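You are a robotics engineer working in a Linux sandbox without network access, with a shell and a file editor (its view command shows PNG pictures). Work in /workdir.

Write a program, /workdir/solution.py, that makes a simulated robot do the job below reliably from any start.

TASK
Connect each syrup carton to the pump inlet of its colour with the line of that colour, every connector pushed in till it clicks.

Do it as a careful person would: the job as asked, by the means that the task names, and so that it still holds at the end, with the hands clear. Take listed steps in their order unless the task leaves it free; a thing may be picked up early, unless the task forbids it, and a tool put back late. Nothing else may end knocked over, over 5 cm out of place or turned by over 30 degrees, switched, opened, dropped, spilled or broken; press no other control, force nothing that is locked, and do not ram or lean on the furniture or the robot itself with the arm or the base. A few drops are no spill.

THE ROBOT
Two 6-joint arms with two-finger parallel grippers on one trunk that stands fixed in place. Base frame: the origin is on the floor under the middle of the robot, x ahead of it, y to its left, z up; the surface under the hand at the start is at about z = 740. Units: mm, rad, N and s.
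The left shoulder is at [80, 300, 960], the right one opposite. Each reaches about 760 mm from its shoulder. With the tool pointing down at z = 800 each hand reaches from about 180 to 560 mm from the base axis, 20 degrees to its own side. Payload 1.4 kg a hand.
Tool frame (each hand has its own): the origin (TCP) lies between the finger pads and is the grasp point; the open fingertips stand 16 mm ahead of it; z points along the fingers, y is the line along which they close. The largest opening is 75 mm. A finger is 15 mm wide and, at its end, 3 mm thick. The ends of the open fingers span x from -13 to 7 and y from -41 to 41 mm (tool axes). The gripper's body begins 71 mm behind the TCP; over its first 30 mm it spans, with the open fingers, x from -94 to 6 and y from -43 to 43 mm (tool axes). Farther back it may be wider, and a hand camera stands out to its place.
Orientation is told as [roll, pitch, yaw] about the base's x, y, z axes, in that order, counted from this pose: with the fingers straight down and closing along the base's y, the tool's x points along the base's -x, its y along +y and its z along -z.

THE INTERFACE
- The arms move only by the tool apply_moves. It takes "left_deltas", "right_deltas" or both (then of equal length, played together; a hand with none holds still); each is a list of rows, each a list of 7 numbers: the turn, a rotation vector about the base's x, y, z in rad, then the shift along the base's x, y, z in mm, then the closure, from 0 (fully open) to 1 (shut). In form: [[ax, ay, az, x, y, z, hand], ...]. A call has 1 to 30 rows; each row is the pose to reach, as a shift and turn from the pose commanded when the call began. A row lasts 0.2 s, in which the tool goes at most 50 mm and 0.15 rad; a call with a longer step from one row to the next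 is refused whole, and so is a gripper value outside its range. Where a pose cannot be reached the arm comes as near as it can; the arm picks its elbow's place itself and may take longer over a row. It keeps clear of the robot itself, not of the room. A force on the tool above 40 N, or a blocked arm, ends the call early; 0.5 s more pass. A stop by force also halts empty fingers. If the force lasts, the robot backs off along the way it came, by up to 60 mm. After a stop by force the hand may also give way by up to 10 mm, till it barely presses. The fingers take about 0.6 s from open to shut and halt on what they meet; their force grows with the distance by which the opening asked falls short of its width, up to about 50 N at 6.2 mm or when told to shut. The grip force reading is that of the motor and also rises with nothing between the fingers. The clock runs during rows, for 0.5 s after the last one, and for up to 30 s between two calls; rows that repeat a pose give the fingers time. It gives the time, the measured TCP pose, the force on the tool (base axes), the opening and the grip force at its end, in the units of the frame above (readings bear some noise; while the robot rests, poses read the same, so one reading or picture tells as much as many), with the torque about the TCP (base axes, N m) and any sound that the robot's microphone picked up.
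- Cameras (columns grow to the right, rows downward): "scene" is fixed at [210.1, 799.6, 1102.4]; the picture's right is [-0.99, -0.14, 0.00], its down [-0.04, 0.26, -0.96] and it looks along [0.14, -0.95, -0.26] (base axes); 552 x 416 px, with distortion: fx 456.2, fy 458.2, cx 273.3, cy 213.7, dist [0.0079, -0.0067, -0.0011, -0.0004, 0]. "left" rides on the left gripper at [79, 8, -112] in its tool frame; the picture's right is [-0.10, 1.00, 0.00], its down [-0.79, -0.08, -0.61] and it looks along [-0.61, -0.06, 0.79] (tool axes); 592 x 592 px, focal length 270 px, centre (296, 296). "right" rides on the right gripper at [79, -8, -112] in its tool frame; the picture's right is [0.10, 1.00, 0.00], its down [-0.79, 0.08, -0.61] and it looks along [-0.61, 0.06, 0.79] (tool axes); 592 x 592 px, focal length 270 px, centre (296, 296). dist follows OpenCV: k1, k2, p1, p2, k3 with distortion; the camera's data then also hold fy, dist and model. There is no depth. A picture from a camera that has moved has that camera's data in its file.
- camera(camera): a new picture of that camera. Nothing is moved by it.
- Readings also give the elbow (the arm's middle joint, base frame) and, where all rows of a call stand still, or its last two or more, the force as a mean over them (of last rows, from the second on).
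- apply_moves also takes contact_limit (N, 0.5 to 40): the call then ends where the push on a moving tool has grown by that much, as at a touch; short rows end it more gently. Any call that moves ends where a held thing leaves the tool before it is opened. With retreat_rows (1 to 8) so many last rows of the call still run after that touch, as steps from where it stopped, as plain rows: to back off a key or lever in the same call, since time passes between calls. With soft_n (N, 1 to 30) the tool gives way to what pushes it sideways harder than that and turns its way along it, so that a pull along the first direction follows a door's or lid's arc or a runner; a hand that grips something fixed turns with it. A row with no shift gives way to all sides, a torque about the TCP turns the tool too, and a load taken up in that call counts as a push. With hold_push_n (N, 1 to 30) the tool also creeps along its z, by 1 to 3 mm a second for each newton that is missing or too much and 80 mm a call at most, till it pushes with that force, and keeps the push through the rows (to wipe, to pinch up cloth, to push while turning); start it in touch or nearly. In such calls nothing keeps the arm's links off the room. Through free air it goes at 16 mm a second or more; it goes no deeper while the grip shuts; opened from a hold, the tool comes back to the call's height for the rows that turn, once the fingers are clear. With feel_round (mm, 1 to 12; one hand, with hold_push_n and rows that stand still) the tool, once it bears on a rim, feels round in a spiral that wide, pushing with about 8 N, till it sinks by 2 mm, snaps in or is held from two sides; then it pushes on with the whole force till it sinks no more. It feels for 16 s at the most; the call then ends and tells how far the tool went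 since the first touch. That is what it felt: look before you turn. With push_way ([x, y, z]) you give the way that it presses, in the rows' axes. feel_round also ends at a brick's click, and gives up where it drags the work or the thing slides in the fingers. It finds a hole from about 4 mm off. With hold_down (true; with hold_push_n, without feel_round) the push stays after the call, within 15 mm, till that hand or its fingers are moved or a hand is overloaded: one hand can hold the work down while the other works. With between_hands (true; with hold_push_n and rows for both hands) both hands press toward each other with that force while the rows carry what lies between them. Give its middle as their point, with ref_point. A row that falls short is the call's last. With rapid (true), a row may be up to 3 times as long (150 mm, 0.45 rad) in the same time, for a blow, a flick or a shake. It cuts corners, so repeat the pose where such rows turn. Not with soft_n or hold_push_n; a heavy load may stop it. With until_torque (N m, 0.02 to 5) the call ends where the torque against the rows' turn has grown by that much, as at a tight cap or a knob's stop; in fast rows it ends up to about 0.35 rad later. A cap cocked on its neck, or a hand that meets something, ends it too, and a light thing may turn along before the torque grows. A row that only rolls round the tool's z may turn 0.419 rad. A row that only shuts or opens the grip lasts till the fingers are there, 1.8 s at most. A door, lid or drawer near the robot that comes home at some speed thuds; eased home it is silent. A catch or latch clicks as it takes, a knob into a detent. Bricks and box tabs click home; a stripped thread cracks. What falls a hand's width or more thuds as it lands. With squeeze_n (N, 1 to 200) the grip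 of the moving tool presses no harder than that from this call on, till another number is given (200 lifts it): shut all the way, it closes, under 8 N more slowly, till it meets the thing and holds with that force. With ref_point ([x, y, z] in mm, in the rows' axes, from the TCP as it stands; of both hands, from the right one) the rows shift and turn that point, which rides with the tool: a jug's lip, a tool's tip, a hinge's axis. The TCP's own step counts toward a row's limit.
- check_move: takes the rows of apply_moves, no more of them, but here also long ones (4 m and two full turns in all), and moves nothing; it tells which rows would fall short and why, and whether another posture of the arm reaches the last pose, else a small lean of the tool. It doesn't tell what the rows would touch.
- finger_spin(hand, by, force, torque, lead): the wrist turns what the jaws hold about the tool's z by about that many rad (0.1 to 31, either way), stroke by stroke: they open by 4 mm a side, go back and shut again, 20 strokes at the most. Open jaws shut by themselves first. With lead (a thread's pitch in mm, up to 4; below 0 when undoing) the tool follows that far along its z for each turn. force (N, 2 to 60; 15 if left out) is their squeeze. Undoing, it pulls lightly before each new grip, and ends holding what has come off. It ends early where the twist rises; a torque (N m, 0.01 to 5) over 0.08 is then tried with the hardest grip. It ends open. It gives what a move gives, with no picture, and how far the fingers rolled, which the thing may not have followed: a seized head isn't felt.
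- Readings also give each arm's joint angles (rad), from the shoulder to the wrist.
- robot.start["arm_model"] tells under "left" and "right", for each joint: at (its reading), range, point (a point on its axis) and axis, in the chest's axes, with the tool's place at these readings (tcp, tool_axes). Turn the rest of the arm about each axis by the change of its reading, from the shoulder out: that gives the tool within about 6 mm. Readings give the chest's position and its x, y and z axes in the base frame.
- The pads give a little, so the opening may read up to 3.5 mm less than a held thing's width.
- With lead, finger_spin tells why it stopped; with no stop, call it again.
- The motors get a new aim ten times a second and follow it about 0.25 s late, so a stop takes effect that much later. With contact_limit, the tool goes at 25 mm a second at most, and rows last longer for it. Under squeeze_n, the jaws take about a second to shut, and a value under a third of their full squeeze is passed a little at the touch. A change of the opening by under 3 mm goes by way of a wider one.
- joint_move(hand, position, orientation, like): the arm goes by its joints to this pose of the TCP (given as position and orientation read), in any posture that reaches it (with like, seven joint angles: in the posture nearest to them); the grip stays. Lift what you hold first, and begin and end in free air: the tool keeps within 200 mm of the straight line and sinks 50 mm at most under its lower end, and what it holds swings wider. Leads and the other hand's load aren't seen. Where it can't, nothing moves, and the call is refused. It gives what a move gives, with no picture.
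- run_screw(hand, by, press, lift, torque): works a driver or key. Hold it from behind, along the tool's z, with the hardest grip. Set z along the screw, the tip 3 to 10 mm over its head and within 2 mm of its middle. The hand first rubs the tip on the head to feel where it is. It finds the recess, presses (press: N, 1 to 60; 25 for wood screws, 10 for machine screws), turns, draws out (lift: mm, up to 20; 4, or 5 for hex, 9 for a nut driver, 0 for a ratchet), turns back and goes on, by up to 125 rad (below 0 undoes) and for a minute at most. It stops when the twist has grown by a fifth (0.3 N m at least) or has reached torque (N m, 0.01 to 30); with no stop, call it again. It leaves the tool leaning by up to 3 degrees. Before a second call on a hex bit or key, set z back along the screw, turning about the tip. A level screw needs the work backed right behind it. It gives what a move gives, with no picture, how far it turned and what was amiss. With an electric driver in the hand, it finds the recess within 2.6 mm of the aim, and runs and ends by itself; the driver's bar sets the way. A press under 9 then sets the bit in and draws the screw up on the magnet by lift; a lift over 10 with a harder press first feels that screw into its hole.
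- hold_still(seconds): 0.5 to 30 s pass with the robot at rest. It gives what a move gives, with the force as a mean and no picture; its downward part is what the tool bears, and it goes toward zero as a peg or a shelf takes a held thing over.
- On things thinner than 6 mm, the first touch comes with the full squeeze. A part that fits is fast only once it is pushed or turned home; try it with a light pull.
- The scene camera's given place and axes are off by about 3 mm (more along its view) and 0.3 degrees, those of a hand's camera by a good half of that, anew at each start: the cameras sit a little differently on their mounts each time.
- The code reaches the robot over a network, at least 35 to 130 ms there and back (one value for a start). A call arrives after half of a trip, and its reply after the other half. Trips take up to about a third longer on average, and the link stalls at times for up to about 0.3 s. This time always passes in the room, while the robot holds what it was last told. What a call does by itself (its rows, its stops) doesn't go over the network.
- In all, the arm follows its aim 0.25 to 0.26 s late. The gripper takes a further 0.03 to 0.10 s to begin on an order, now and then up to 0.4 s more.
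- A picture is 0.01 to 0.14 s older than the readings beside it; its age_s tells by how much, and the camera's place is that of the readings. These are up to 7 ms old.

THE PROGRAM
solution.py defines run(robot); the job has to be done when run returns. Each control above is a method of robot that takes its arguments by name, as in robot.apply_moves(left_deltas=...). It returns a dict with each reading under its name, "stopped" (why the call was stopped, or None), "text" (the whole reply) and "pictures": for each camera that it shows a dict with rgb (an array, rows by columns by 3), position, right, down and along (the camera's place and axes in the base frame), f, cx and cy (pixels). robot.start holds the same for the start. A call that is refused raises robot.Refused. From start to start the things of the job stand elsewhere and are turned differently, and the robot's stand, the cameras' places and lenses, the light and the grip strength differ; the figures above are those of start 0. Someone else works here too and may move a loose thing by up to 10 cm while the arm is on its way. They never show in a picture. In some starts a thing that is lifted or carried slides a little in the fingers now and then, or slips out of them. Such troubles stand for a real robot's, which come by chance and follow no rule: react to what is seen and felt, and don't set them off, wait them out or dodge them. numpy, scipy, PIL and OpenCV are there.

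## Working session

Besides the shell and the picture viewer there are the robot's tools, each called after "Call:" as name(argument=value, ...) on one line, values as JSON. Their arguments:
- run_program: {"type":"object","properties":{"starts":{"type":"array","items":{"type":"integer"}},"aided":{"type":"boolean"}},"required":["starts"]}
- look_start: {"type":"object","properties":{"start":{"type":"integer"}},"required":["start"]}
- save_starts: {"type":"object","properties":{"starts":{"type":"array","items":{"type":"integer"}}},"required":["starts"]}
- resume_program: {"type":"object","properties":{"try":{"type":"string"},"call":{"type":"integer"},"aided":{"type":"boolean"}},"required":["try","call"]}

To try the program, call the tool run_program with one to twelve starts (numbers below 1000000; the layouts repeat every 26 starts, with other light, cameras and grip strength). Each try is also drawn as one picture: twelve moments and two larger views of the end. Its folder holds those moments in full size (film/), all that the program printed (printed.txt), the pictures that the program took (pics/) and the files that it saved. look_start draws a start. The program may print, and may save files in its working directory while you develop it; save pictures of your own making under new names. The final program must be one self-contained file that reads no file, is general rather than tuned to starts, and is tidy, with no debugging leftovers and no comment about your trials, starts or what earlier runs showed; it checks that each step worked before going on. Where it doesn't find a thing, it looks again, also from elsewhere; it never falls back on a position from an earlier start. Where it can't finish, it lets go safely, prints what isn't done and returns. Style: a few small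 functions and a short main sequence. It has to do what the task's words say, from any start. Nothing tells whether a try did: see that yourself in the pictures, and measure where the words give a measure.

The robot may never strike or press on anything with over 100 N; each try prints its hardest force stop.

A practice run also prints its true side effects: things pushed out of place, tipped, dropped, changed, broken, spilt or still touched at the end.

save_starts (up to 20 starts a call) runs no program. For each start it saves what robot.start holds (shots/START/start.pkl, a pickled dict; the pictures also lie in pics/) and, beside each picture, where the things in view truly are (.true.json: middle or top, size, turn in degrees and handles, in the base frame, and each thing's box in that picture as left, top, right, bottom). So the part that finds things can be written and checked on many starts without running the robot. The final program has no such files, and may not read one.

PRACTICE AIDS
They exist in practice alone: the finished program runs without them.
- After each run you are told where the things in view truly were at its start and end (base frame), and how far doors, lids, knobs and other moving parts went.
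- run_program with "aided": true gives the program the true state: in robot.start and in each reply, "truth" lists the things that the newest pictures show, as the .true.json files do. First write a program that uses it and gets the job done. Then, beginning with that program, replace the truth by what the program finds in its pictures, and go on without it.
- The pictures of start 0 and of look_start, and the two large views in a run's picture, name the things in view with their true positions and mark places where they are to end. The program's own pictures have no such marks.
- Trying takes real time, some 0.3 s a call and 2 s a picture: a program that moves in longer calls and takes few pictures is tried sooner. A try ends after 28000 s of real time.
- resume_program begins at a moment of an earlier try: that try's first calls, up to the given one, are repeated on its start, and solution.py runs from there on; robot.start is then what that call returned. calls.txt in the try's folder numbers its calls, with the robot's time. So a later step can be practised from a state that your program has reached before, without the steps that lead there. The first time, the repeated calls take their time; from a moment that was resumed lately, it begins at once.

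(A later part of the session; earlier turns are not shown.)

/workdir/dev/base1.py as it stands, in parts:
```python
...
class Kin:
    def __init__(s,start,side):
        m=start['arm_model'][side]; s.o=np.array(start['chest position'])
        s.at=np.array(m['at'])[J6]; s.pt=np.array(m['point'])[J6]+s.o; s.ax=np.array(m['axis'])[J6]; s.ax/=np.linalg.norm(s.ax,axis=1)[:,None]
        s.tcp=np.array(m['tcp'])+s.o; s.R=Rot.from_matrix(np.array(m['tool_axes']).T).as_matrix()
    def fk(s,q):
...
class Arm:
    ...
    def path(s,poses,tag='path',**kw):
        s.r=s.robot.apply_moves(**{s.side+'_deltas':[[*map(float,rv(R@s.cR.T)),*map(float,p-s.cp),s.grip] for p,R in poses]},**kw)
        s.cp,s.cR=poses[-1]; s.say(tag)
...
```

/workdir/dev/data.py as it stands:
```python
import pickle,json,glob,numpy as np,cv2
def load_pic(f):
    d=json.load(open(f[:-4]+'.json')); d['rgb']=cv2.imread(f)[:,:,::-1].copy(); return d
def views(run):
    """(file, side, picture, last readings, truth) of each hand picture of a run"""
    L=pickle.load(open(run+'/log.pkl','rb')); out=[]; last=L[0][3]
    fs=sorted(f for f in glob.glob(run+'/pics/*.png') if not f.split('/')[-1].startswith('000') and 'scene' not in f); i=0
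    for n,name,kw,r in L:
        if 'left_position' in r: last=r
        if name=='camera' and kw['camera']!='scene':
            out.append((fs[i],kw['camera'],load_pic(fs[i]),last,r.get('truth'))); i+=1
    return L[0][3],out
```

```bash
cd /workdir
cat > dev/p1_see.py <<'E'
"""Connects each syrup carton to the pump inlet of its colour with the line of that colour."""
import cv2
import numpy as np
from scipy.optimize import least_squares
from scipy.spatial.transform import Rotation

# Sizes of the things, in mm.
TABLE = 740.0
PORT_Z = TABLE + 50
DISC = 21.0                     # radius of the coloured disc round a port
FLAT = 8.5                      # half width of a connector's octagonal body
HALF = 15.0                     # half length of that body
TIP = 26.0                      # from the body's middle to the end of the metal tip
TAIL = 27.0                     # from the body's middle to the end of the hose ferrule

# Hue range, least saturation, and RGB weights that set the colour off from card and counter.
COLOURS = {
    'red': ((-14, 10), 0.45, (1.0, -1.85, 0.85)),
    'orange': ((12, 29.5), 0.5, (1.0, -1.5, 0.5)),
    'yellow': ((42, 62), 0.5, (-1.1, 2.1, -1.0)),
    'green': ((85, 145), 0.3, (-1.0, 1.0, 0.0)),
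}
PORTS = [(colour, owner) for owner in ('pump', 'carton') for colour in COLOURS]
DOWN = np.diag([-1.0, 1.0, -1.0])
UP = np.array([0.0, 0.0, 1.0])
ANGLES = np.arange(48) * np.pi / 24
CORNERS = np.array([[x, np.cos(a), np.sin(a)] for x in (-1, 1) for a in (np.arange(8) + 0.5) * np.pi / 4])
BODY = CORNERS * [HALF, FLAT * 1.08, FLAT * 1.08]
FERRULE = CORNERS * [(TAIL - HALF) / 2 + 3, 6.2, 6.2] - [(TAIL + HALF) / 2 + 3, 0, 0]
NOSE = CORNERS * [(TIP - HALF) / 2, 5.0, 5.0] + [(TIP + HALF) / 2, 0, 0]


# ---------------------------------------------------------------- geometry

def turn(vector):
    return Rotation.from_rotvec(vector).as_matrix()


def rotvec(matrix):
    return Rotation.from_matrix(matrix).as_rotvec()


def level(heading):
    return turn(UP * heading)


def wrap(angle):
    return (angle + np.pi) % (2 * np.pi) - np.pi


class Pose:
    """A place p and axes R."""

    def __init__(self, p, R):
        self.p, self.R = np.array(p, float), np.array(R, float)

    def __matmul__(self, other):
        return Pose(self.p + self.R @ other.p, self.R @ other.R)

    def __sub__(self, other):
        return np.r_[self.p - other.p, rotvec(self.R @ other.R.T)]

    def __add__(self, twist):
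        return Pose(self.p + twist[:3], turn(twist[3:]) @ self.R)

    def inverse(self):
        return Pose(-self.R.T @ self.p, self.R.T)

    def shifted(self, shift):
        return Pose(self.p + shift, self.R)

    def points(self, local):
        return np.asarray(local) @ self.R.T + self.p

    @property
    def heading(self):
        """Direction of the x axis over the counter."""
        return np.arctan2(-self.R[0, 1], self.R[1, 1]) if abs(self.R[2, 0]) > 0.95 else np.arctan2(self.R[1, 0], self.R[0, 0])


def camera_pose(picture):
    axes = np.array([picture['right'], picture['down'], picture['along']]).T
    return Pose(picture['position'], Rotation.from_matrix(axes).as_matrix())


# ---------------------------------------------------------------- pictures

def hue_sat_value(rgb):
    hsv = cv2.cvtColor(np.asarray(rgb, np.float32).reshape(1, -1, 3), cv2.COLOR_RGB2HSV).reshape(np.shape(rgb))
    return (hsv[..., 0] + 60) % 360 - 60, hsv[..., 1], hsv[..., 2]


def has_colour(rgb, colour):
    hue, sat, value = hue_sat_value(rgb)
    (low, high), least, _ = COLOURS[colour]
    if colour == 'orange':
        high = np.where(sat > 0.7, 38, high)
    return (hue > low) & (hue < high) & (sat > least) & (value > 0.08)


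class View:
    """A hand camera's picture, white-balanced on the counter, and the place it was taken from."""

    def __init__(self, picture, pose, white=None):
        self.pose, self.f = pose, picture['f']
        self.centre = np.array([picture['cx'], picture['cy']]) - 0.5
        self.image = cv2.GaussianBlur(picture['rgb'].astype(np.float32), (0, 0), 0.6)
        self.white = self.counter_colour() if white is None else white
        self.image = (self.image / self.white).astype(np.float32)

    def counter_colour(self):
        grid = np.stack(np.meshgrid(np.arange(270, 470, 6.0), np.arange(-250, 250, 6.0), [TABLE]), -1)
        rgb = self.at(grid.reshape(-1, 3))
        rgb = rgb[(rgb.min(1) > 0.5 * rgb.max(1)) & (rgb.min(1) > 40) & (rgb.max(1) < 248)]
        if len(rgb) < 20:
            return np.full(3, 200.0)
        return np.median(rgb[rgb.sum(1) >= np.median(rgb.sum(1))], 0)

    def project(self, points):
        local = (np.asarray(points) - self.pose.p) @ self.pose.R
        return local[..., :2] / np.maximum(local[..., 2:], 1) * self.f + self.centre

    def rays(self, pixels):
        """Sight lines in the camera's axes, scaled to unit depth."""
        pixels = np.asarray(pixels, float)
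        return np.concatenate([(pixels - self.centre) / self.f, np.ones(pixels.shape[:-1] + (1,))], -1)

    def hit(self, pixels, point, normal):
        """Where the pixels' sight lines meet a plane."""
        rays = self.rays(pixels) @ self.pose.R.T
        return self.pose.p + rays * (((point - self.pose.p) @ normal) / (rays @ normal))[..., None]

    def depth(self, points):
        return (np.asarray(points) - self.pose.p) @ self.pose.R[:, 2]

    def sample(self, pixels):
        pixels = np.asarray(pixels, np.float32)
        grid = pixels.reshape(-1, pixels.shape[-2] if pixels.ndim > 2 else 1, 2)
        return cv2.remap(self.image, grid, None, cv2.INTER_LINEAR).reshape(pixels.shape[:-1] + (3,))

    def at(self, points):
        return self.sample(self.project(points))

    def edges(self, pixels, normals, reach, colour):
        """Where the colour ends along each outward normal: the pixels, which were found, and what lies beyond."""
        steps = np.arange(-reach - 3, reach + 3.01, 0.5)
        rgb = self.sample(pixels[:, None] + normals[:, None] * steps[:, None])
        score, inside = rgb @ np.array(COLOURS[colour][2]), has_colour(rgb, colour)
        drop = score[:, 4:-8] + score[:, 5:-7] - score[:, 7:-5] - score[:, 8:-4]
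        ends = inside[:, 1:-11] & ~inside[:, 12:]
        row, best = np.arange(len(pixels)), np.clip(np.argmax(drop * ends, 1), 2, drop.shape[1] - 3)
        near = np.maximum(np.stack([drop[row, best + k] for k in range(-2, 3)], 1), 0)
        found = ends[row, best] & (near[:, 2] >= 0.95 * near.max(1)) & (near[:, 2] > 0.02)
        weight = np.maximum(near - 0.5 * near[:, 2:3], 0) + 1e-9
        offset = steps[best + 6] + 0.5 * (weight @ np.arange(-2, 3)) / weight.sum(1)
        return pixels + normals * offset[:, None], found, rgb[row, best + 12]


def ring(port, radius):
    return port.points(np.stack([0 * ANGLES, np.cos(ANGLES), np.sin(ANGLES)], 1) * np.reshape(radius, (-1, 1)))


def hole_candidates(view, face):
    """Points on the plane x = face that look like a colourless spot in a coloured ring."""
    y, z = np.meshgrid(np.arange(-560, 560, 1.0), np.arange(PORT_Z - 60, PORT_Z + 60, 1.0))
    points = np.stack([np.full_like(y, face), y, z], -1)
    flat = view.at(points)
    chroma = flat.max(2) - flat.min(2)
    core, soft = cv2.GaussianBlur(chroma, (0, 0), 1.2), cv2.GaussianBlur(chroma, (0, 0), 1.8)
    shifts = np.round(11 * np.stack([np.sin(ANGLES[::4]), np.cos(ANGLES[::4])], 1)).astype(int)
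    around = np.sort([np.roll(soft, tuple(shift), (0, 1)) for shift in shifts], 0)[2]
    score = (around - core) / (around + 0.05)
    return points[(score == cv2.dilate(score, np.ones((15, 15)))) & (score > 0.25) & (around > 0.1)]


def fit_disc(view, port, colour, reach=8):
    """Fits an ellipse to the rim of a port's disc; gives the sight lines to its middle and rim, or None."""
    def radius(shape, angle):
        return shape[2] + shape[3] * np.cos(2 * angle) + shape[4] * np.sin(2 * angle)

    def misfit(shape):
        offset = rim - shape[:2]
        return np.r_[np.hypot(*offset.T) - radius(shape, np.arctan2(offset[:, 1], offset[:, 0])),
                     0.3 * shape[3:], 0.05 * shape[:2]]

    shape = np.array([0, 0, DISC, 0, 0.0])
    for search, tolerance in ((reach, 0.8), (3, 0.3)):
        middle = Pose(port.points([0, *shape[:2]]), port.R)
        pixels = view.project(ring(middle, radius(shape, ANGLES)))
        normals = view.project(ring(middle, radius(shape, ANGLES) + 1)) - pixels
        scale = np.linalg.norm(normals, axis=1)
        pixels, found, beyond = view.edges(pixels, normals / scale[:, None], max(2, round(search * scale.mean())), colour)
        found &= beyond.max(1) > 0.17
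        if found.sum() < 20:
            return None
        rim = port.inverse().points(view.hit(pixels[found], port.p, port.R[:, 0]))[:, 1:]
        shape = least_squares(misfit, shape, loss='cauchy', f_scale=tolerance).x
    good = np.abs(misfit(shape)[:-4]) * scale.mean() < 0.6
    if good.sum() < 26 or not 14 < shape[2] < 30 or np.hypot(*shape[3:]) > 0.2 * shape[2]:
        return None
    middle = port.points([0, *shape[:2]])
    owner = 'pump' if np.median(hue_sat_value(beyond[found])[1]) < 0.25 else 'carton'
    return {'key': (colour, owner), 'middle': view.rays(view.project(middle)), 'rim': view.rays(pixels[found][good]),
            'place': view.pose.p + (middle - view.pose.p) * DISC / shape[2], 'offset': np.hypot(*shape[:2])}


def find_discs(view, face):
    """The free ports in a picture, at most one for each colour and owner."""
    discs = {}
    for point in hole_candidates(view, face):
        port = Pose(point, np.eye(3))
        around, hole = view.at(ring(port, 11)), view.at(point)
        for colour in COLOURS:
            if has_colour(around, colour).mean() < 0.65 or hole.max() > 0.9 * np.median(around.max(1)):
                continue
            disc = fit_disc(view, port, colour)
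            if disc and disc['offset'] < 2.5 and len(disc['rim']) > len(discs.get(disc['key'], {'rim': []})['rim']):
                discs[disc['key']] = disc
    return list(discs.values())


def outline(view, connector):
    """Points on the visible outline of a connector's body, in its own axes, and their normals in the picture."""
    pixels = view.project(connector.points(BODY))
    hull = cv2.convexHull(pixels.astype(np.float32), returnPoints=False)[:, 0]
    points, normals = [], []
    for a, b in zip(hull, np.roll(hull, -1)):
        side = pixels[b] - pixels[a]
        length = np.linalg.norm(side)
        shares = np.arange(0.5, min(12, int(length / 2.5))) / max(1, min(12, int(length / 2.5)))
        points += [BODY[a] + (BODY[b] - BODY[a]) * (0.1 + 0.8 * share) for share in shares]
        normals += [np.array([side[1], -side[0]]) / (length + 1e-9)] * len(shares)
    if not points:
        return np.zeros((0, 3)), np.zeros((0, 2))
    nearer = FERRULE if (view.pose.p - connector.p) @ connector.R[:, 0] < 0 else NOSE
    cover = cv2.convexHull(view.project(connector.points(nearer)).astype(np.float32))
    clear = [cv2.pointPolygonTest(cover, (float(u), float(v)), False) < 0 for u, v in view.project(connector.points(points))]
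    return np.array(points)[clear], np.array(normals)[clear]


def fit_connector(views, colour, guess, spread, reaches=(5, 2.5, 1.5), darkest=0.0):
    """Fits a connector's pose to its outline; spread is the guess's doubt along and about its own axes.

    Gives the pose and the share of the outline that agrees with it."""
    def moved(change):
        return guess @ Pose(change[:3], turn(change[3:]))

    def misfit(change):
        pose = moved(change)
        return np.concatenate([((view.project(pose.points(points)) - pixels) * normals).sum(1) / 0.7
                               for view, points, pixels, normals in seen])

    def cost(change):
        error = misfit(change)
        return np.r_[np.sign(error) * soft * np.sqrt(np.log1p((error / soft) ** 2)), change / spread]

    change = np.zeros(6)
    for reach in reaches:
        pose, seen, total = moved(change), [], 0
        for view in views:
            points, normals = outline(view, pose)
            if len(points):
                search = max(2, round(reach * view.f / max(view.depth(pose.p), 40)))
                pixels, found, beyond = view.edges(view.project(pose.points(points)), normals, search, colour)
                found &= beyond.max(1) > darkest
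                seen.append((view, points[found], pixels[found], normals[found]))
                total += len(points)
        if sum(len(part[1]) for part in seen) < 8:
            return pose, 0.0
        soft = max(0.8, 0.6 * reach)
        change = least_squares(cost, change, x_scale=spread).x
    return moved(change), (np.abs(misfit(change)) < 1.5).sum() / total


def hose_behind(view, connector, colour):
    """How much more a hose shows behind the ferrule than ahead of the tip, from -1 to 1."""
    def share(sign):
        spots = [[[sign * x, y, 0] for y in (-3, 0, 3)] for x in (TAIL + 3, TAIL + 6, TAIL + 9)]
        return has_colour(view.at(connector.points(spots)), colour).any(1).mean()
    return share(-1) - share(1)


def shape_score(view, connector, colour):
    """How well a connector so placed explains the colour's patch."""
    points, normals = outline(view, connector)
    if len(points) < 4:
        return 0.0
    pixels, margin = view.project(connector.points(points)), 2.5 * view.f / view.depth(connector.p)
    inner, outer = view.sample(pixels - normals * margin), view.sample(pixels + normals * margin)
    ferrule = view.at(connector.points([[-HALF - 7, 0, 3], [-HALF - 9, 0, 3]]))
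    return (has_colour(inner, colour).mean() - has_colour(outer, colour).mean()
            - 0.1 * has_colour(ferrule, colour).mean() + 0.15 * hose_behind(view, connector, colour))


def find_connectors(view, colour, face):
    """The connectors of a colour that lie on the counter short of x = face, as (pose, quality)."""
    mask = cv2.morphologyEx(has_colour(view.image, colour).astype(np.uint8), cv2.MORPH_CLOSE, np.ones((3, 3)))
    width = cv2.GaussianBlur(cv2.distanceTransform(np.pad(mask, 1), cv2.DIST_L2, 5)[1:-1, 1:-1], (0, 0), 1.0)
    rows, columns = np.nonzero((width == cv2.dilate(width, np.ones((7, 7)))) & (width > 2.2))
    places = view.hit(np.stack([columns, rows], 1), UP * (TABLE + FLAT), UP)
    depths = view.depth(places)
    radii = width[rows, columns] * depths / view.f
    found = []
    for k in np.argsort(-radii):
        if not (5 < radii[k] < 14 and 50 < depths[k] < 520 and 150 < places[k, 0] < face - 5):
            continue
        if any(np.linalg.norm(places[k] - pose.p) < 16 for pose, _ in found):
            continue
        guesses = [Pose(places[k], level(a)) @ Pose([along, 0, 0], np.eye(3)) for a in ANGLES[::2] for along in (-5, 0, 5)]
        guess = max(guesses, key=lambda pose: shape_score(view, pose, colour))
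        pose, quality = fit_connector([view], colour, guess, np.array([6, 6, 1.0, 0.1, 0.04, 0.3]))
        if hose_behind(view, pose, colour) < 0:
            pose = Pose(pose.p, pose.R @ level(np.pi))
        if quality > 0.5 and all(np.linalg.norm(pose.p - other.p) > 14 for other, _ in found):
            found.append((pose, quality))
    return found


# ---------------------------------------------------------------- arm model and map of the ports

JOINTS = [0, 1, 3, 4, 5, 6]
FAULTS = 21


class Chain:
    """An arm's kinematics, from the model that the robot gives."""

    def __init__(self, start, side):
        model, chest = start['arm_model'][side], np.array(start['chest position'])
        self.home = np.array(model['at'])[JOINTS]
        self.limits = np.array(model['range'])[JOINTS]
        self.pivots = np.array(model['point'])[JOINTS] + chest
        axes = np.array(model['axis'])[JOINTS]
        self.axes = axes / np.linalg.norm(axes, axis=1)[:, None]
        self.tool = Pose(model['tcp'] + chest, Rotation.from_matrix(np.array(model['tool_axes']).T).as_matrix())

    def forward(self, joints):
        """The tool's pose and the Jacobian."""
        link, pivots, axes = Pose(np.zeros(3), np.eye(3)), [], []
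        for pivot, axis, R in zip(self.pivots, self.axes, turn(self.axes * (joints - self.home)[:, None])):
            pivots.append(link.points(pivot))
            axes.append(link.R @ axis)
            link = link @ Pose(pivot - R @ pivot, R)
        tool = link @ self.tool
        return tool, np.vstack([np.cross(axes, tool.p - np.array(pivots)).T, np.transpose(axes)])

    def solve(self, pose, joints):
        for _ in range(40):
            tool, jacobian = self.forward(joints)
            step = np.linalg.lstsq(jacobian, pose - tool, rcond=None)[0]
            joints = joints + step / max(1.0, np.abs(step).max() / 0.3)
            if np.abs(step).max() < 1e-5:
                break
        return joints

    def faults(self, joints):
        """How the tool is displaced by a typical amount of each fault: joint offsets, sag, base and camera mount."""
        tool, jacobian = self.forward(joints)
        zero, unit = np.zeros((3, 3)), np.eye(3)
        return np.hstack([0.035 * jacobian, (jacobian * jacobian[2] / 400 * 0.02)[:, 1:4],
                          7 * np.vstack([unit, zero]), 0.012 * np.vstack([np.cross(unit, tool.p - self.pivots[0]).T, unit]),
                          2 * np.vstack([tool.R, zero]), 0.004 * np.vstack([zero, tool.R])])


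class Map:
    """A Kalman filter over both arms' faults and each port's x, y and heading."""

    JITTER = np.array([0.6, 0.6, 0.6, 0.003, 0.003, 0.003])

    def __init__(self):
        size = 2 * FAULTS + 3 * len(PORTS)
        self.mean, self.cov, self.sightings = np.zeros(size), np.eye(size), dict.fromkeys(PORTS, 0)
        for key in PORTS:
            self.loosen(key, 80)
        inlets = [self.slot(key).start for key in PORTS if key[1] == 'pump']
        self.cov[np.ix_(inlets, inlets)] = 80.0 ** 2 + 0.01 * np.eye(len(inlets))

    @staticmethod
    def slot(key):
        if key in PORTS:
            return slice(2 * FAULTS + 3 * PORTS.index(key), 2 * FAULTS + 3 * PORTS.index(key) + 3)
        return slice(0, FAULTS) if key == 'left' else slice(FAULTS, 2 * FAULTS)

    def loosen(self, key, doubt):
        """Allows for a port having moved by about so many mm."""
        slot = self.slot(key)
        self.cov[slot], self.cov[:, slot] = 0, 0
        self.cov[slot, slot] = np.diag([doubt, doubt, 0.1 if key[1] == 'carton' else 1e-4]) ** 2

    def port(self, key, state=None):
        """A port's mouth, with its x axis pointing inward."""
        x, y, heading = (self.mean if state is None else state)[self.slot(key)]
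        return Pose([x, y, PORT_Z], level(heading))

    def face(self):
        """The x of the pump's front."""
        return self.port(PORTS[0]).p[0] if any(self.sightings[key] for key in PORTS[:4]) else 505.0

    def misfit(self, disc, camera, port):
        """The errors of a disc's middle and of its rim, in units of their noise."""
        local = camera.inverse() @ port
        middle, rim = disc['middle'], disc['rim']
        reach = local.p @ local.R[:, 0]
        spokes = rim * (reach / (rim @ local.R[:, 0]))[:, None] - middle * reach / (middle @ local.R[:, 0])
        return np.r_[(local.p[:2] / local.p[2] - middle[:2]) / 0.0012,
                     (np.linalg.norm(spokes, axis=1) - DISC) / local.p[2] / 0.003]

    def update(self, side, faults, tool, mount, discs):
        """Learns from the discs seen with the tool read at that pose; gives the camera's true pose."""
        for disc in discs:
            if not self.sightings[disc['key']]:
                inlet = disc['key'][1] == 'pump'
                if inlet and not any(self.sightings[key] for key in PORTS[:4]):
                    self.mean[[self.slot(key).start for key in PORTS[:4]]] = disc['place'][0]
                self.mean[self.slot(disc['key'])][inlet:2] = disc['place'][inlet:2]
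            self.sightings[disc['key']] += 1
        size = len(self.mean)
        to_twist = np.zeros((6, size + 6))
        to_twist[:, self.slot(side)], to_twist[:, size:] = faults, np.diag(self.JITTER)
        prior, weight = np.r_[self.mean, np.zeros(6)], np.eye(size + 6)
        weight[:size, :size] = np.linalg.inv(self.cov)
        state = prior.copy()
        for _ in range(4):
            normal, gradient = weight.copy(), weight @ (state - prior)
            for disc in discs:
                error, slope = self.linearise(disc, tool, mount, to_twist, state)
                normal += slope.T @ slope
                gradient += slope.T @ error
            state -= np.linalg.solve(normal, gradient)
        self.mean, self.cov = state[:size], np.linalg.inv(normal)[:size, :size]
        return (tool + to_twist @ state) @ mount

    def linearise(self, disc, tool, mount, to_twist, state):
        def error(values):
            return self.misfit(disc, (tool + values[:6]) @ mount, Pose([*values[6:8], PORT_Z], level(values[8])))

        lift = np.vstack([to_twist, np.eye(len(state))[self.slot(disc['key'])]])
        values = lift @ state
        base = error(values)
        return base, np.transpose([(error(values + step) - base) / 1e-4 for step in 1e-4 * np.eye(9)]) @ lift

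    def surprise(self, disc, side, faults, tool, mount):
        """By how many standard deviations a disc is off its expected place in the picture."""
        size = len(self.mean)
        to_twist = np.zeros((6, size))
        to_twist[:, self.slot(side)] = faults
        error, slope = self.linearise(disc, tool, mount, to_twist, self.mean)
        error, slope = np.r_[error[:2], error[2:].mean()], np.vstack([slope[:2], slope[2:].mean(0)])
        doubt = slope @ self.cov @ slope.T + np.diag([16.0, 16.0, 0.2])
        return np.sqrt(error @ np.linalg.solve(doubt, error))

    def observe(self, side, faults, tool, mount, discs):
        """Sorts out false discs and notices moved cartons, then updates."""
        kept = []
        for disc in discs:
            key = disc['key']
            if abs(disc['place'][2] - PORT_Z) > (45 if sum(self.sightings.values()) < 4 or np.trace(self.cov[self.slot(side), self.slot(side)]) > 18 else 12):
                continue
            if self.sightings[key] and self.surprise(disc, side, faults, tool, mount) > 4:
                if key[1] == 'pump':
                    continue
                self.sightings[key] = 0
                self.loosen(key, 80)
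            kept.append(disc)
        return self.update(side, faults, tool, mount, kept)
E
cat > dev/t6.py <<'E'
import sys,time; sys.path.insert(0,'dev')
from data import *; from p1_see import *
np.set_printoptions(precision=1,suppress=True,linewidth=200)
def readpose(r,side): return Pose(r[side+'_position'],Rotation.from_euler('xyz',r[side+'_orientation']).as_matrix()@DOWN)
for s in [int(a) for a in sys.argv[1:]]:
    st,V=views(f'runs/004_start{s}'); M=Map(); ch={k:Chain(st,k) for k in('left','right')}; W={}
    mount={k:readpose(st,k).inverse()@camera_pose(load_pic(f'runs/004_start{s}/pics/000_{k}.png')) for k in ch}
    E=[];t0=time.time(); miss=0; fp=0; jit=[]
    for i,(f,side,pic,rd,tr) in enumerate(V):
        tool=camera_pose(pic)@mount[side].inverse(); H=ch[side].faults(np.array(rd[side+'_joint angles'])[JOINTS])
        pred=(tool+H@M.mean[M.slot(side)])@mount[side]; v=View(pic,pred,W.get(side)); W.setdefault(side,v.white)
        D=find_discs(v,M.face()); n0=sum(M.sightings.values()); v.pose=M.observe(side,H,tool,mount[side],D)
        jit.append((v.pose@mount[side].inverse())-(pred@mount[side].inverse()))
        if sum(M.sightings.values())-n0!=len(D): print('  view',i,'discs',len(D),'used',sum(M.sightings.values())-n0)
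        for c in COLOURS:
            T=[t for t in tr if t['name']==c+' connector']
            for p,q in find_connectors(v,c,M.face()):
                t=min(T,key=lambda t:np.linalg.norm(t['centre']-p.p)) if T else dict(centre=np.zeros(3),yaw=0)
                E.append([i,*(p.p-t['centre']),np.degrees(wrap(p.heading-np.radians(t['yaw']-90))),q,v.depth(p.p)])
    E=np.array(E); jit=np.array(jit); jit[:,3:]*=57.3
    print(s,'time/view',(time.time()-t0)/24,'ports',[ (M.port(k).p[:2],round(np.degrees(M.port(k).heading),1)) for k in PORTS[4:]],M.face())
    print('  innov',np.abs(jit[[3,4,5,6,7,8,9,10,11,15,16,17,18,19,20,21,22,23]]).mean(0), np.abs(jit[[3,4,5,6,7,8,9,10,11,15,16,17,18,19,20,21,22,23]]).max(0))
    E[:,1:3]-=np.median(E[:,1:3],0); bad=(np.linalg.norm(E[:,1:4],axis=1)>5)|(np.abs(E[:,4])>10)
    print('  n',len(E),'std',E[~bad,1:5].std(0),'mean',E[~bad,1:6].mean(0)); 
    for e in E[bad]: print('   bad',e)
E
python3 dev/t6.py 0 3 9 13 19 20
```

```text
0 time/view 0.43952561418215436 ports [(array([473.5, 287.2]), np.float64(-1.0)), (array([ 475.4, -198.5]), np.float64(-0.4)), (array([ 475.6, -310.6]), np.float64(0.1)), (array([475.3, 169.8]), np.float64(0.2))] 475.65201461247204
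  innov [1.3 0.8 0.7 0.1 0.1 0.2] [2.8 2.8 1.6 0.3 0.3 0.5]
  n 98 std [1.7 1.7 0.6 1.7] mean [-0.4  0.1  0.1  0.6  0.9]
   bad [  0.    4.2  -5.7   0.5   0.4   1.  308.1]
   bad [  0.    5.6  -6.9   0.2   0.4   1.  278.7]
   bad [  0.    5.3  -5.9   0.3   0.8   0.9 292. ]
   bad [  0.    5.5  -4.6   0.4  10.    0.6 310.8]
   bad [  1.    0.2   5.2   0.4  -0.3   1.  349.6]
   bad [  7.   -1.2  17.6  -0.5  24.5   1.  411.5]
   bad [  7.   -0.8   5.8   0.1   4.8   0.7 285.8]
   bad [  9.   -2.8   7.9   0.7   3.6   0.6 284.7]
   bad [ 12.   -3.6  -4.    0.5   0.4   1.  310.5]
   bad [  18.    81.7  777.5    1.4 -177.7    0.6  289.7]
   bad [ 19.    3.5 -13.3  -0.2  -4.7   0.9 327.3]
   bad [ 19.    3.7  -8.2   0.   -5.4   0.9 321.3]
   bad [ 20.    3.1  -4.7  -0.1 178.    0.7 185.5]
   bad [ 21.    2.  -11.7  -0.  167.8   0.9 298.5]
   bad [ 21.    2.5  -8.4  -0.4  -3.    0.9 267.7]
   bad [ 21.    1.9  -5.   -0.2  -2.3   0.9 268.1]
   bad [ 22.    1.3   5.9   0.2  -0.3   0.8 281.4]
3 time/view 0.4415675501028697 ports [(array([507.6, 284.4]), np.float64(0.2)), (array([ 503.9, -197.2]), np.float64(2.7)), (array([ 522. , -314.3]), np.float64(0.0)), (array([513.4, 151.9]), np.float64(0.7))] 522.0818509691111
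  innov [0.6 0.5 0.5 0.1 0.1 0.1] [1.8 1.8 1.3 0.2 0.2 0.2]
  n 117 std [2.9 1.5 0.5 1.5] mean [-0.2 -0.   0.  -0.3  0.9]
   bad [  0.    3.8  -3.4   0.2   5.5   0.6 323.1]
   bad [  3.   -3.8  -3.3  -0.   -0.7   1.  224.6]
   bad [  4.   -5.2  -1.5  -0.1  -0.9   1.  200.3]
   bad [  4.   -5.7  -2.4  -0.1  -1.1   1.  233.1]
   bad [  4.   -5.6  -0.8   0.2   1.9   1.  279.3]
   bad [  4.   -6.2  -1.1   0.2  -0.3   0.8 295.9]
   bad [  5.   -4.5  -2.7  -0.8  -1.    0.9 168.6]
   bad [  5.   -5.1  -0.1  -0.1   2.3   1.  237. ]
   bad [  6.   -4.7  -2.2  -0.4  -3.    1.  183.9]
   bad [  7.   -4.    6.7  -0.5   9.1   0.9 311.2]
   bad [  7.   -5.4   2.2   0.3   1.6   1.  289.2]
   bad [  8.   -5.5   1.6   0.4   0.4   0.8 165.8]
   bad [  8.   -5.1   0.3   0.4   1.4   0.7 199.3]
   bad [  9.   -4.5   6.9  -0.1   3.5   0.8 292.5]
   bad [  9.   -6.3   2.3   0.4  -0.9   1.  260.3]
   bad [  9.   -7.6   1.8   0.6   3.4   0.8 244.4]
   bad [ 10.   -6.1   1.1  -0.2   0.7   0.7 157.2]
   bad [ 10.   -6.5  -1.9   0.2   0.8   1.  214.5]
   bad [  10.    -6.3   -1.8    0.7 -171.8    0.9  274.2]
   bad [ 11.   -6.1   1.7  -0.5   1.8   1.  143.8]
   bad [ 11.   -6.1   0.9  -0.3   0.8   1.  143.1]
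   bad [ 11.   -7.1   0.8  -0.1  -0.    1.  152.7]
   bad [ 11.   -5.2  -1.4  -0.5  -2.4   0.8 210.8]
   bad [ 11.   -6.4  -0.5  -0.1  -2.8   1.  190.4]
   bad [  14.     1.8   -2.9    0.2 -175.8    0.8  217.3]
   bad [ 17.    4.7  -1.9  -0.1 175.5   0.5 181.3]
   bad [ 18.  126.4 753.2   0.3  69.9   0.6 343.8]
   bad [ 19.    4.3   2.3  -1.4  -0.    1.  160.2]
   bad [ 19.   -3.5  -3.7   1.3 -44.8   0.7 417.2]
   bad [ 19.    5.   -6.6   0.1 -24.2   1.  376.6]
   bad [ 19.    3.9  -4.7   0.2  12.8   0.8 317.7]
   bad [  20.     2.     4.1   -0.4 -177.8    0.8  164.1]
   bad [ 21.    2.7 -10.9   0.7  -3.8   0.6 298.1]
   bad [ 22.    2.2   4.9  -0.6   3.4   1.  237.9]
   bad [ 22.    1.3   6.2  -0.1   7.8   1.  288.1]
  view 1 discs 8 used 7
  view 2 discs 6 used 5
  view 13 discs 8 used 7
9 time/view 0.41350016991297406 ports [(array([473.1, 232.1]), np.float64(3.5)), (array([ 473.9, -247.6]), np.float64(3.5)), (array([ 488. , -362.2]), np.float64(0.1)), (array([487. , 118.7]), np.float64(0.1))] 487.8562996293034
  innov [0.9 0.9 0.6 0.1 0.1 0.2] [2.5 2.8 1.8 0.4 0.2 0.3]
  n 103 std [2.1 2.6 0.6 1.9] mean [ 0.4 -0.4 -0.1  0.6  0.9]
   bad [  1.   -4.    7.5   0.3   0.    0.9 260.4]
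   bad [  1.   -4.3  10.3   0.2  -0.2   0.9 251.2]
   bad [  1.   -0.6   8.4   0.6   1.9   1.  331.2]
   bad [  1.    0.1   6.4   0.4  -0.9   1.  351.3]
   bad [   1.    -1.     3.8    0.3 -179.9    0.5  264.6]
   bad [  1.   -1.8   5.    0.2   2.7   1.  299.1]
   bad [  1.   -1.5   6.   -0.7   1.2   0.9 317.5]
   bad [  2.   -4.2   5.2   0.6   0.8   0.7 158. ]
   bad [  2.   -3.    4.1   0.1  -0.5   1.  171.1]
   bad [   5.     0.8    3.6    0.4 -171.7    0.6  216.9]
   bad [  5.    0.7   5.6  -1.1  -1.6   0.9 183.1]
   bad [  7.   -3.1   8.8  -0.1   1.7   0.7 218.8]
   bad [  7.   -1.3   5.6   0.5   3.3   0.9 280.1]
   bad [  7.   -0.    0.5   0.1 180.    0.6  89.6]
   bad [  7.    1.8   5.9  -1.6   1.1   1.  212.9]
   bad [  9.   -7.4   8.5  -0.4   2.6   1.  195.6]
   bad [  9.   -6.6   5.1  -0.3   2.1   1.  178.3]
   bad [  9.   -3.    5.5  -0.3   1.7   0.9 246.5]
   bad [ 10.   -6.    2.9  -0.6  -0.8   0.9 109.3]
   bad [ 10.   -5.7   2.1   0.9  -0.2   0.9 248.2]
   bad [ 10.   -6.3   3.7   0.8  -2.3   0.9 193.2]
   bad [ 10.   -5.2  -0.9  -0.2   1.8   0.9 259.8]
   bad [11.  -6.2  1.2 -0.2 -0.   0.7 89. ]
   bad [ 11.   -5.8   1.3   1.2  -0.7   1.  199.3]
   bad [ 11.   -5.2   1.9   0.6  -1.1   1.  171.2]
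   bad [ 13.    4.5  -2.4   0.4   1.2   1.  356.8]
   bad [ 19.    3.7  -3.8  -0.1  -4.    1.  272.5]
   bad [ 19.    3.4  -4.8   0.4  -1.2   1.  334.7]
   bad [ 19.    3.9  -6.8  -1.   -4.1   0.7 341.2]
   bad [ 19.    3.7  -7.9  -0.  -10.4   0.9 368.3]
   bad [ 21.    2.7  -8.6   0.1 165.7   0.9 318.6]
   bad [ 21.    3.1  -6.7  -0.8   2.9   0.9 292.5]
   bad [ 21.    2.7  -6.6  -0.1  -5.3   0.9 314.1]
   bad [ 22.    4.1  -4.8  -1.4   1.3   0.7 155.7]
  view 7 discs 5 used 4
  view 13 discs 6 used 5
13 time/view 0.42857082684834796 ports [(array([534. , 380.7]), np.float64(-0.1)), (array([534.8, -99.3]), np.float64(0.5)), (array([ 526.2, -215.4]), np.float64(-4.4)), (array([532.5, 264. ]), np.float64(-3.5))] 535.0303316473666
  innov [0.8 0.7 0.4 0.1 0.1 0.1] [1.6 2.2 1.  0.3 0.2 0.4]
  n 121 std [2.9 1.8 0.4 2.2] mean [-1.2 -0.2  0.2 -0.   0.9]
   bad [  0.    3.8  -5.3   0.5   0.6   0.9 316.3]
   bad [  0.    4.   -4.8   0.3   1.    1.  298.8]
   bad [  1.    4.7   3.6   0.4   0.2   1.  367.9]
   bad [  1.    4.7   1.8   0.7   0.9   1.  351.7]
   bad [  1.    6.    0.3   0.4   0.8   1.  337.5]
   bad [  1.    6.9  -2.    0.3   1.8   0.6 273.7]
   bad [  1.    5.9  -2.6   0.6   1.7   0.9 291.3]
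   bad [  1.    5.9  -1.7   0.3  -1.3   0.8 363.8]
   bad [  2.    4.3   4.1  -0.    1.7   1.  292.1]
   bad [  2.    5.9  -1.5   0.   -0.2   1.  216.5]
   bad [  2.    5.7  -0.6   0.1   0.1   0.9 294.9]
   bad [  3.    7.1  -1.2  -0.3   0.6   0.8 204.9]
   bad [  3.    5.5  -0.7   0.2   1.3   0.9 218.7]
   bad [  3.    5.2  -0.1   0.1   2.2   0.9 292.3]
   bad [  4.    6.5   0.3  -0.2   2.4   1.  222.8]
   bad [  4.    7.6  -0.1  -0.5   1.3   0.9 209.6]
   bad [  4.    5.9   0.6   0.1   1.5   0.9 294.6]
   bad [  5.    7.9   2.2  -0.9   3.7   1.  169. ]
   bad [  5.    8.4   0.8  -1.    2.    1.  153.6]
   bad [  6.    7.6   1.   -0.6   1.3   1.  120.1]
   bad [  6.    8.6  -0.3  -0.9  -0.2   1.  139.8]
   bad [  7.    6.5  13.8   0.1 170.6   0.8 444.1]
   bad [  7.    4.3   2.7   0.5   7.7   0.9 335.2]
   bad [  7.    7.2   1.4  -0.7   3.1   1.  190.3]
   bad [  7.    6.4  -0.1   0.1   1.    0.6 139.4]
   bad [  7.    6.6   2.4  -0.1   3.4   1.  304.4]
   bad [  7.    5.4   3.9   0.    4.1   0.9 326.6]
   bad [  8.    6.   -1.2  -0.3   0.    0.7 127. ]
   bad [  8.    5.8  -0.2  -0.5   0.    1.  146.7]
   bad [  8.    5.    2.4  -0.4   2.3   0.9 216.8]
   bad [  8.    5.9   1.2  -0.5   1.1   1.  227.7]
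   bad [  9.    3.6  15.4   0.1   1.6   1.  429.6]
   bad [  9.    1.2   7.    0.4   3.8   0.9 383.3]
   bad [  9.    6.   -0.7  -1.    0.4   1.  160.3]
   bad [  9.    9.    2.5  -1.    1.8   0.9 274.5]
   bad [ 10.    5.2  -3.7  -0.4  -2.6   1.  232.5]
   bad [ 10.    5.7  -6.2  -0.3  -0.9   0.9 247.8]
   bad [ 13.   -4.9   1.8   0.3  -0.2   0.9 311.2]
   bad [ 15.   -4.5   2.5   0.2   2.6   1.  248.9]
   bad [ 16.   -4.8   4.2   0.2   0.8   0.9 265.8]
   bad [ 17.   -4.2   4.6  -0.1   2.7   1.  201.7]
   bad [ 17.   -5.3   2.2   0.5   0.5   1.  200.4]
   bad [ 18.   -3.1   4.8  -0.1   2.4   1.  256.3]
   bad [ 19.   -1.4  -7.7   0.1 -12.2   1.  338.1]
   bad [ 19.   -1.6  -9.2   0.2   1.1   1.  368.4]
   bad [ 19.   -0.8  -4.7   0.2 -10.3   1.  344.1]
   bad [ 19.   -0.5  -4.2   0.1 -11.7   0.8 289.4]
   bad [ 20.   -5.7  -0.3   1.5   2.2   1.  163.8]
   bad [  21.    -3.6    0.9    0.5 -176.     0.6  152.9]
   bad [ 21.   -0.3  -6.8  -0.2  -5.8   0.9 284. ]
   bad [ 21.   -0.9  -7.5   0.3  -3.9   0.8 307.9]
   bad [ 22.   -1.8  11.7  -0.2   8.1   0.9 344.2]
   bad [ 22.   -3.6   4.3   0.    6.7   1.  307.6]
   bad [ 22.   -5.1  -1.7   1.    2.4   1.  231.2]
  view 1 discs 7 used 6
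19 time/view 0.42500603199005127 ports [(array([450.5, 176.3]), np.float64(4.7)), (array([ 455.3, -298.4]), np.float64(3.0)), (array([ 462.1, -420.3]), np.float64(-0.7)), (array([469.8,  52.3]), np.float64(3.7))] 475.8064414203783
  innov [0.7 0.8 0.5 0.1 0.1 0.1] [2.3 2.1 1.3 0.2 0.1 0.3]
  n 92 std [2.6 1.6 0.5 1.4] mean [ 0.2  0.3 -0.1  0.2  0.9]
   bad [  7.    1.1   5.2   0.4 -39.6   0.6 317.9]
   bad [ 13.   -5.2   0.5   0.3   0.5   1.  279.4]
   bad [ 13.   -5.    1.2   0.2  -0.2   1.  291.3]
   bad [ 14.   -5.3  -0.3   0.5   0.5   0.9 187.4]
   bad [ 15.   -5.3  -0.2  -0.1  -0.9   1.  191.2]
   bad [ 15.   -5.2   0.5  -0.4   1.8   0.9 208.6]
   bad [ 15.   -5.4  -0.7   0.2  -0.6   1.  187.2]
   bad [ 16.   -5.    0.1  -0.1  -0.9   0.9 214.6]
   bad [ 17.   -5.7  -0.9  -0.3 177.7   0.8 153.5]
   bad [ 19.   -4.8  -3.5  -0.7  -2.1   1.  200.6]
   bad [ 19.   -5.   -1.8  -0.7  -1.3   1.  179.9]
   bad [ 19.   -5.9  -2.6   0.1  -4.1   1.  229.5]
   bad [ 19.   -3.9  -7.6  -0.2  -0.1   0.9 339.5]
   bad [ 20.   -6.   -0.4  -0.4   1.2   0.8 136. ]
   bad [ 20.   -6.   -1.3  -0.3  -0.9   0.6 123. ]
   bad [ 20.   -6.   -2.6  -0.    0.3   0.6 123.7]
   bad [ 21.   -6.2  -0.7  -0.   -0.8   0.6 161.7]
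   bad [ 21.   -6.4  -1.2   0.6  -1.8   1.  213.9]
   bad [ 21.   -5.7  -2.2  -0.1  -0.6   1.  188.6]
   bad [ 21.   -5.2  -4.9   0.1  -2.2   0.9 283.9]
   bad [ 21.   -5.7  -3.5  -0.2  -0.2   0.9 288.8]
   bad [ 22.   -5.4   2.3  -0.7   3.8   1.  207.8]
   bad [ 22.   -5.8   0.5  -0.5   2.3   1.  160.9]
   bad [23.  -5.8 -1.1 -0.   0.3  0.6 99. ]
   bad [ 23.   -6.3  -0.6   0.2   1.8   0.6 105.4]
  view 13 discs 7 used 4
  view 14 discs 7 used 6
20 time/view 0.4170767863591512 ports [(array([527.5, 231. ]), np.float64(-0.6)), (array([ 521.6, -237.8]), np.float64(-7.0)), (array([ 529.7, -365.5]), np.float64(0.0)), (array([498.4, 105.6]), np.float64(-0.7))] 529.5605074394348
  innov [1.1 0.7 0.9 0.1 0.1 0.2] [3.1 2.3 2.2 0.4 0.3 0.4]
  n 108 std [1.8 2.1 0.6 1.7] mean [ 0.5 -0.3  0.   0.2  0.9]
   bad [  0.   -3.2  13.5   0.5   0.3   0.9 400.4]
   bad [  0.   -0.2   7.6   0.5   1.7   1.  381.5]
   bad [  0.    1.1   6.9   0.5   0.8   0.9 411.5]
   bad [  1.   -0.8  10.    0.3  -1.7   0.8 368. ]
   bad [  1.    2.8   4.4   0.4  -0.8   1.  384.3]
   bad [  1.    1.6   5.1   0.6   0.3   1.  352.9]
   bad [  2.   -2.9   4.8   0.5  -0.6   0.8 287.9]
   bad [  3.   -3.7   4.5   0.2   2.7   0.9 286.3]
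   bad [  3.    1.4  -4.9  -1.3   7.4   0.9 162.9]
   bad [  7.   -1.3  18.4   0.    8.5   1.  421. ]
   bad [  7.   -2.5  10.7   0.2  10.8   0.9 377.7]
   bad [  7.    2.1   4.7   0.1   1.7   0.9 300.6]
   bad [  9.   -3.7  12.5  -0.    9.4   1.  332. ]
   bad [  9.   -3.8  19.   -0.1   2.1   1.  368. ]
   bad [  9.   -2.7   5.6   0.1   1.6   1.  252.9]
   bad [  10.    -4.8    7.2   -0.3 -176.     0.8  174.6]
   bad [ 10.   -5.1   4.9   1.1  -1.1   1.  282.2]
   bad [ 10.   -4.9   4.9   0.5  -1.5   0.9 226.7]
   bad [ 11.   -5.1   8.5  -0.4   2.4   1.  202.6]
   bad [ 11.   -4.4   6.1  -0.2   1.9   0.8 202.7]
   bad [ 11.   -3.9   3.7   1.2  -0.7   1.  232.1]
   bad [ 12.   -3.1   4.2   0.3  -0.9   0.9 372.1]
   bad [ 12.  181.8 785.7  -0.4 -26.7   0.6 413.5]
   bad [ 13.    3.7  -5.1   0.5  -1.3   1.  398.5]
   bad [ 13.    4.4  -9.2  -0.5   3.7   0.5 280.2]
   bad [ 13.    1.4  -8.5   0.4   0.3   0.9 352.5]
   bad [ 13.    2.7 -10.8   0.4  -0.4   1.  374.8]
   bad [ 14.    4.3  -5.8   0.5  -0.9   0.9 291.3]
   bad [ 14.    3.3  -4.2   0.3   0.6   0.9 267.2]
   bad [  21.    -0.1   -0.7   -0.3 -179.5    0.6  177.2]
   bad [ 21.    2.4  -4.9   0.4 155.7   0.7 336.1]
   bad [ 22.   -0.7  -5.3   0.9  -0.6   1.  228.7]
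   bad [  23.    -0.7   -2.1   -0.3 -176.2    0.7  202. ]
   bad [ 23.   -2.3  -4.8   1.5  -1.2   1.  236.6]
   bad [ 23.   -0.1  -6.7  -0.2  -3.3   1.  179.9]
```

```bash
cd /workdir; cat > dev/p2_arm.py <<'E'


# ---------------------------------------------------------------- the arms

TILT = np.radians(45)           # the hand leans forward: its body clears the cartons, its camera the counter
FRICTION = np.array([7, 22, 20, 22, 20, 20]) * 1e-3     # by how much each joint trails its command, rad


def hand_axes(heading, tilt=TILT):
    return level(heading) @ turn([0, -tilt, 0]) @ DOWN


def read_pose(reply, side):
    axes = Rotation.from_euler('xyz', reply[side + '_orientation']).as_matrix() @ DOWN
    return Pose(reply[side + '_position'], axes)


def between(start, end, step=40.0, swing=0.12):
    """Evenly spaced poses after start, up to end."""
    twist = end - start
    count = int(max(1, np.ceil(np.linalg.norm(twist[:3]) / step), np.ceil(np.linalg.norm(twist[3:]) / swing)))
    return [start + twist * k / count for k in range(1, count + 1)]


class Arm:
    """One arm, moved and read in the frame of the map."""

    def __init__(self, robot, side, world):
        self.robot, self.side, self.world = robot, side, world
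        self.sign = 1 if side == 'left' else -1
        self.chain, self.reply = Chain(robot.start, side), robot.start
        self.aim = read_pose(robot.start, side)
        self.mount = self.aim.inverse() @ camera_pose(robot.start['pictures'][side])
        self.closure, self.white = 0.0, None

    def reading(self, name):
        return np.array(self.reply[f'{self.side}_{name}'])

    @property
    def joints(self):
        return self.chain.solve(read_pose(self.reply, self.side), self.reading('joint angles')[JOINTS])

    def error(self, joints):
        return self.chain.faults(joints) @ self.world.mean[self.world.slot(self.side)]

    @property
    def pose(self):
        return read_pose(self.reply, self.side) + self.error(self.joints)

    def joints_for(self, pose, near=None):
        joints = self.joints if near is None else near
        for _ in range(3):
            joints = self.chain.solve(pose + -self.error(joints), joints)
        return joints

    def rows(self, aims):
        return [[*map(float, np.roll(aim - self.aim, 3)), self.closure] for aim in aims]

    def play(self, joint_path, **options):
        """Commands the joint angles row by row; gives False if the robot stopped early."""
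        aims = []
        for joints in joint_path:
            aims += between(aims[-1] if aims else self.aim, self.chain.forward(joints)[0], 48, 0.145)
        for first in range(0, len(aims), 30):
            part = aims[first:first + 30]
            self.reply = self.robot.apply_moves(**{self.side + '_deltas': self.rows(part)}, **options)
            if self.reply['stopped']:
                self.aim = read_pose(self.reply, self.side)
                return False
            self.aim = part[-1]
        return True

    def route(self, *poses, step=40.0):
        path, start = [self.joints], self.pose
        for pose in poses:
            for point in between(start, pose, step):
                path.append(self.joints_for(point, path[-1]))
            start = pose
        return path[1:]

    def go(self, *poses, step=40.0, **options):
        path = self.route(*poses, step=step)
        return self.play(path + path[-1:], **options)

    def wiggle(self, joints, shares=(1.3, -1.15, 1.0, -0.85, 0.7, -0.5, 0.3, 0)):
        """A fading to and fro that leaves each joint in the middle of its friction."""
        return [joints + FRICTION * [1, 1, -1, 1, 1, 1] * share for share in shares for _ in range(2)]

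    def grip(self, opening, **options):
        self.closure = float(np.clip(1 - opening / 75, 0, 1))
        self.reply = self.robot.apply_moves(**{self.side + '_deltas': self.rows([self.aim] * 2)}, **options)

    def look(self, learn=True):
        """Takes a picture, improves the map with the ports in it, and gives it as a View."""
        picture = self.robot.camera(camera=self.side)['pictures'][self.side]
        tool, joints = camera_pose(picture) @ self.mount.inverse(), self.joints
        view = View(picture, (tool + self.error(joints)) @ self.mount, self.white)
        if self.white is None:
            self.white = view.white
        if learn:
            view.discs = find_discs(view, self.world.face())
            view.pose = self.world.observe(self.side, self.chain.faults(joints), tool, self.mount, view.discs)
        view.tool = view.pose @ self.mount.inverse()
        return view
E
cat > dev/hook.py <<'E'


# ---- dev hooks
import pickle, time
np.set_printoptions(precision=1,suppress=True,linewidth=220)
LOG=[]; OUT=open('dev.txt','w')
def log(*a): print(f'[{Rec.n}]',*a,file=OUT,flush=True)
class Rec:
    n=0
    def __init__(s,robot):
        s.robot=robot; s.start=robot.start; s.Refused=robot.Refused; s.truth=robot.start.get('truth'); LOG.append((0,'start',{},{k:v for k,v in robot.start.items() if k!='pictures'}))
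    def __getattr__(s,name):
        def call(**kw):
            Rec.n+=1
            r=getattr(s.robot,name)(**kw)
            if r.get('truth'): s.truth=r['truth']
            LOG.append((Rec.n,name,kw,{k:v for k,v in r.items() if k!='pictures'}))
            extra=[l for l in r['text'].split('\n') if not l.startswith(('t:','left_','right_','chest','left joints','right joints','truth'))]
            if name!='camera' and name!='check_move' and (extra or r['stopped']): log('  >>',name,r['stopped'],extra)
            return r
        return call
def dump(): pickle.dump(LOG,open('log.pkl','wb'))
def dg(t): return np.r_[t[:3],np.degrees(t[3:])]
def state(arm): return f"t={arm.reply['t']:.0f} p={arm.pose.p} F={arm.reading('contact_force')} op={arm.reading('opening')}"
def tru(robot,name): return [(t['centre'],t['yaw']-90,t['tilt']) for t in (robot.truth or []) if t['name']==name]
def save(name,arms,**more):
    pickle.dump(dict(n=Rec.n,world={k:v for k,v in arms[0].world.__dict__.items()},arms=[{k:v for k,v in a.__dict__.items() if k not in('robot','world')} for a in arms],**more),open(name+'.pkl','wb'))
E
cat > dev/exp1.py <<'E'
def settle(arm,pose,tol=1.5,tries=3):
    q=arm.joints_for(pose); path=arm.route(pose)[:-1]
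    for k in range(tries):
        arm.play(path+arm.wiggle(q)); path=[]
        arm.aim=read_pose(arm.reply,arm.side)
        e=arm.pose-pose; log('settle',dg(e))
        if np.linalg.norm(e[:3])<tol: break
def run(robot):
    robot=Rec(robot); W=Map(); R,L=arms=[Arm(robot,s,W) for s in('right','left')]
    try:
        for a in arms: a.go(Pose([300,a.sign*400,1000],hand_axes(0,.3)))
        for a in (L,R):
            for x,y,z,t,h in [(330,230,950,.45,0),(350,-20,880,.65,.3),(380,150,830,.78,-.3)]:
                a.go(Pose([x,a.sign*y,z],hand_axes(a.sign*h,t))); v=a.look(); log(len(v.discs))
            if a is L: a.go(Pose([300,a.sign*400,1000],hand_axes(0,.3)))
        a=R; a.go(Pose([380,-100,900],hand_axes(0,.5))); v=a.look()
        cs=find_connectors(v,'green',W.face()); log([(c.p,np.degrees(c.heading),q) for c,q in cs],W.face())
        c=max(cs,key=lambda c:c[0].p[1])[0]
        def grasp(c,up=0): return Pose([*(c.p-level(c.heading)[:,0]*12)[:2],TABLE+17.5+up],hand_axes(c.heading))
        a.closure=1-36/75
        a.go(grasp(c,45)); v=a.look()
        c,q=fit_connector([v],'green',c,np.array([5,5,1.0,.1,.04,.15])); log(c.p,np.degrees(c.heading),q)
        settle(a,grasp(c,14)); v=a.look()
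        c,q=fit_connector([v],'green',c,np.array([3,3,1.0,.1,.04,.1])); log(c.p,np.degrees(c.heading),q)
        g=grasp(c); q0=a.joints; q1=a.joints_for(g); ff=FRICTION*np.clip((q1-q0)/.005,-1,1)
        a.play([q0+ff+(q1-q0)*k/4 for k in (1,2,3,4,4)]); log('down',dg(a.pose-g),state(a)); v=a.look()
        a.grip(0); log(state(a)); v=a.look(); held=a.pose.inverse()@c; log('held',held.p,held.R[:,0]*100)
        a.go(grasp(c,45),step=20); v=a.look(); log(state(a),tru(robot,'green connector'))
        h,q=fit_connector([v],'green',v.tool@held,np.array([3,2,3,.1,.1,.05])); log('fit',h.p,h.R[:,0]*100,q,(v.tool.inverse()@h).p)
        port=W.port(('green','pump'))
        settle(a,port@Pose([-TIP-35,0,0],np.eye(3))@held.inverse()); v=a.look(); log(state(a),tru(robot,'green connector'),port.p)
        settle(a,port@Pose([-TIP-12,0,0],np.eye(3))@held.inverse()); v=a.look(); log(state(a),tru(robot,'green connector'))
        L.go(Pose([380,230,860],hand_axes(-.9,.7))); L.look()
        save('s1',arms,held=held)
    finally: dump()
E
cat > dev/build.sh <<'E'
#!/bin/bash
# usage: build.sh part...   (always p1,p2 first)
cd /workdir; cat dev/p1_see.py dev/p2_arm.py > solution.py; for f in "$@"; do cat dev/$f.py >> solution.py; done; python3 -m py_compile solution.py && rm -rf __pycache__
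E
chmod +x dev/build.sh; dev/build.sh hook exp1
```

```text
(no output)
```

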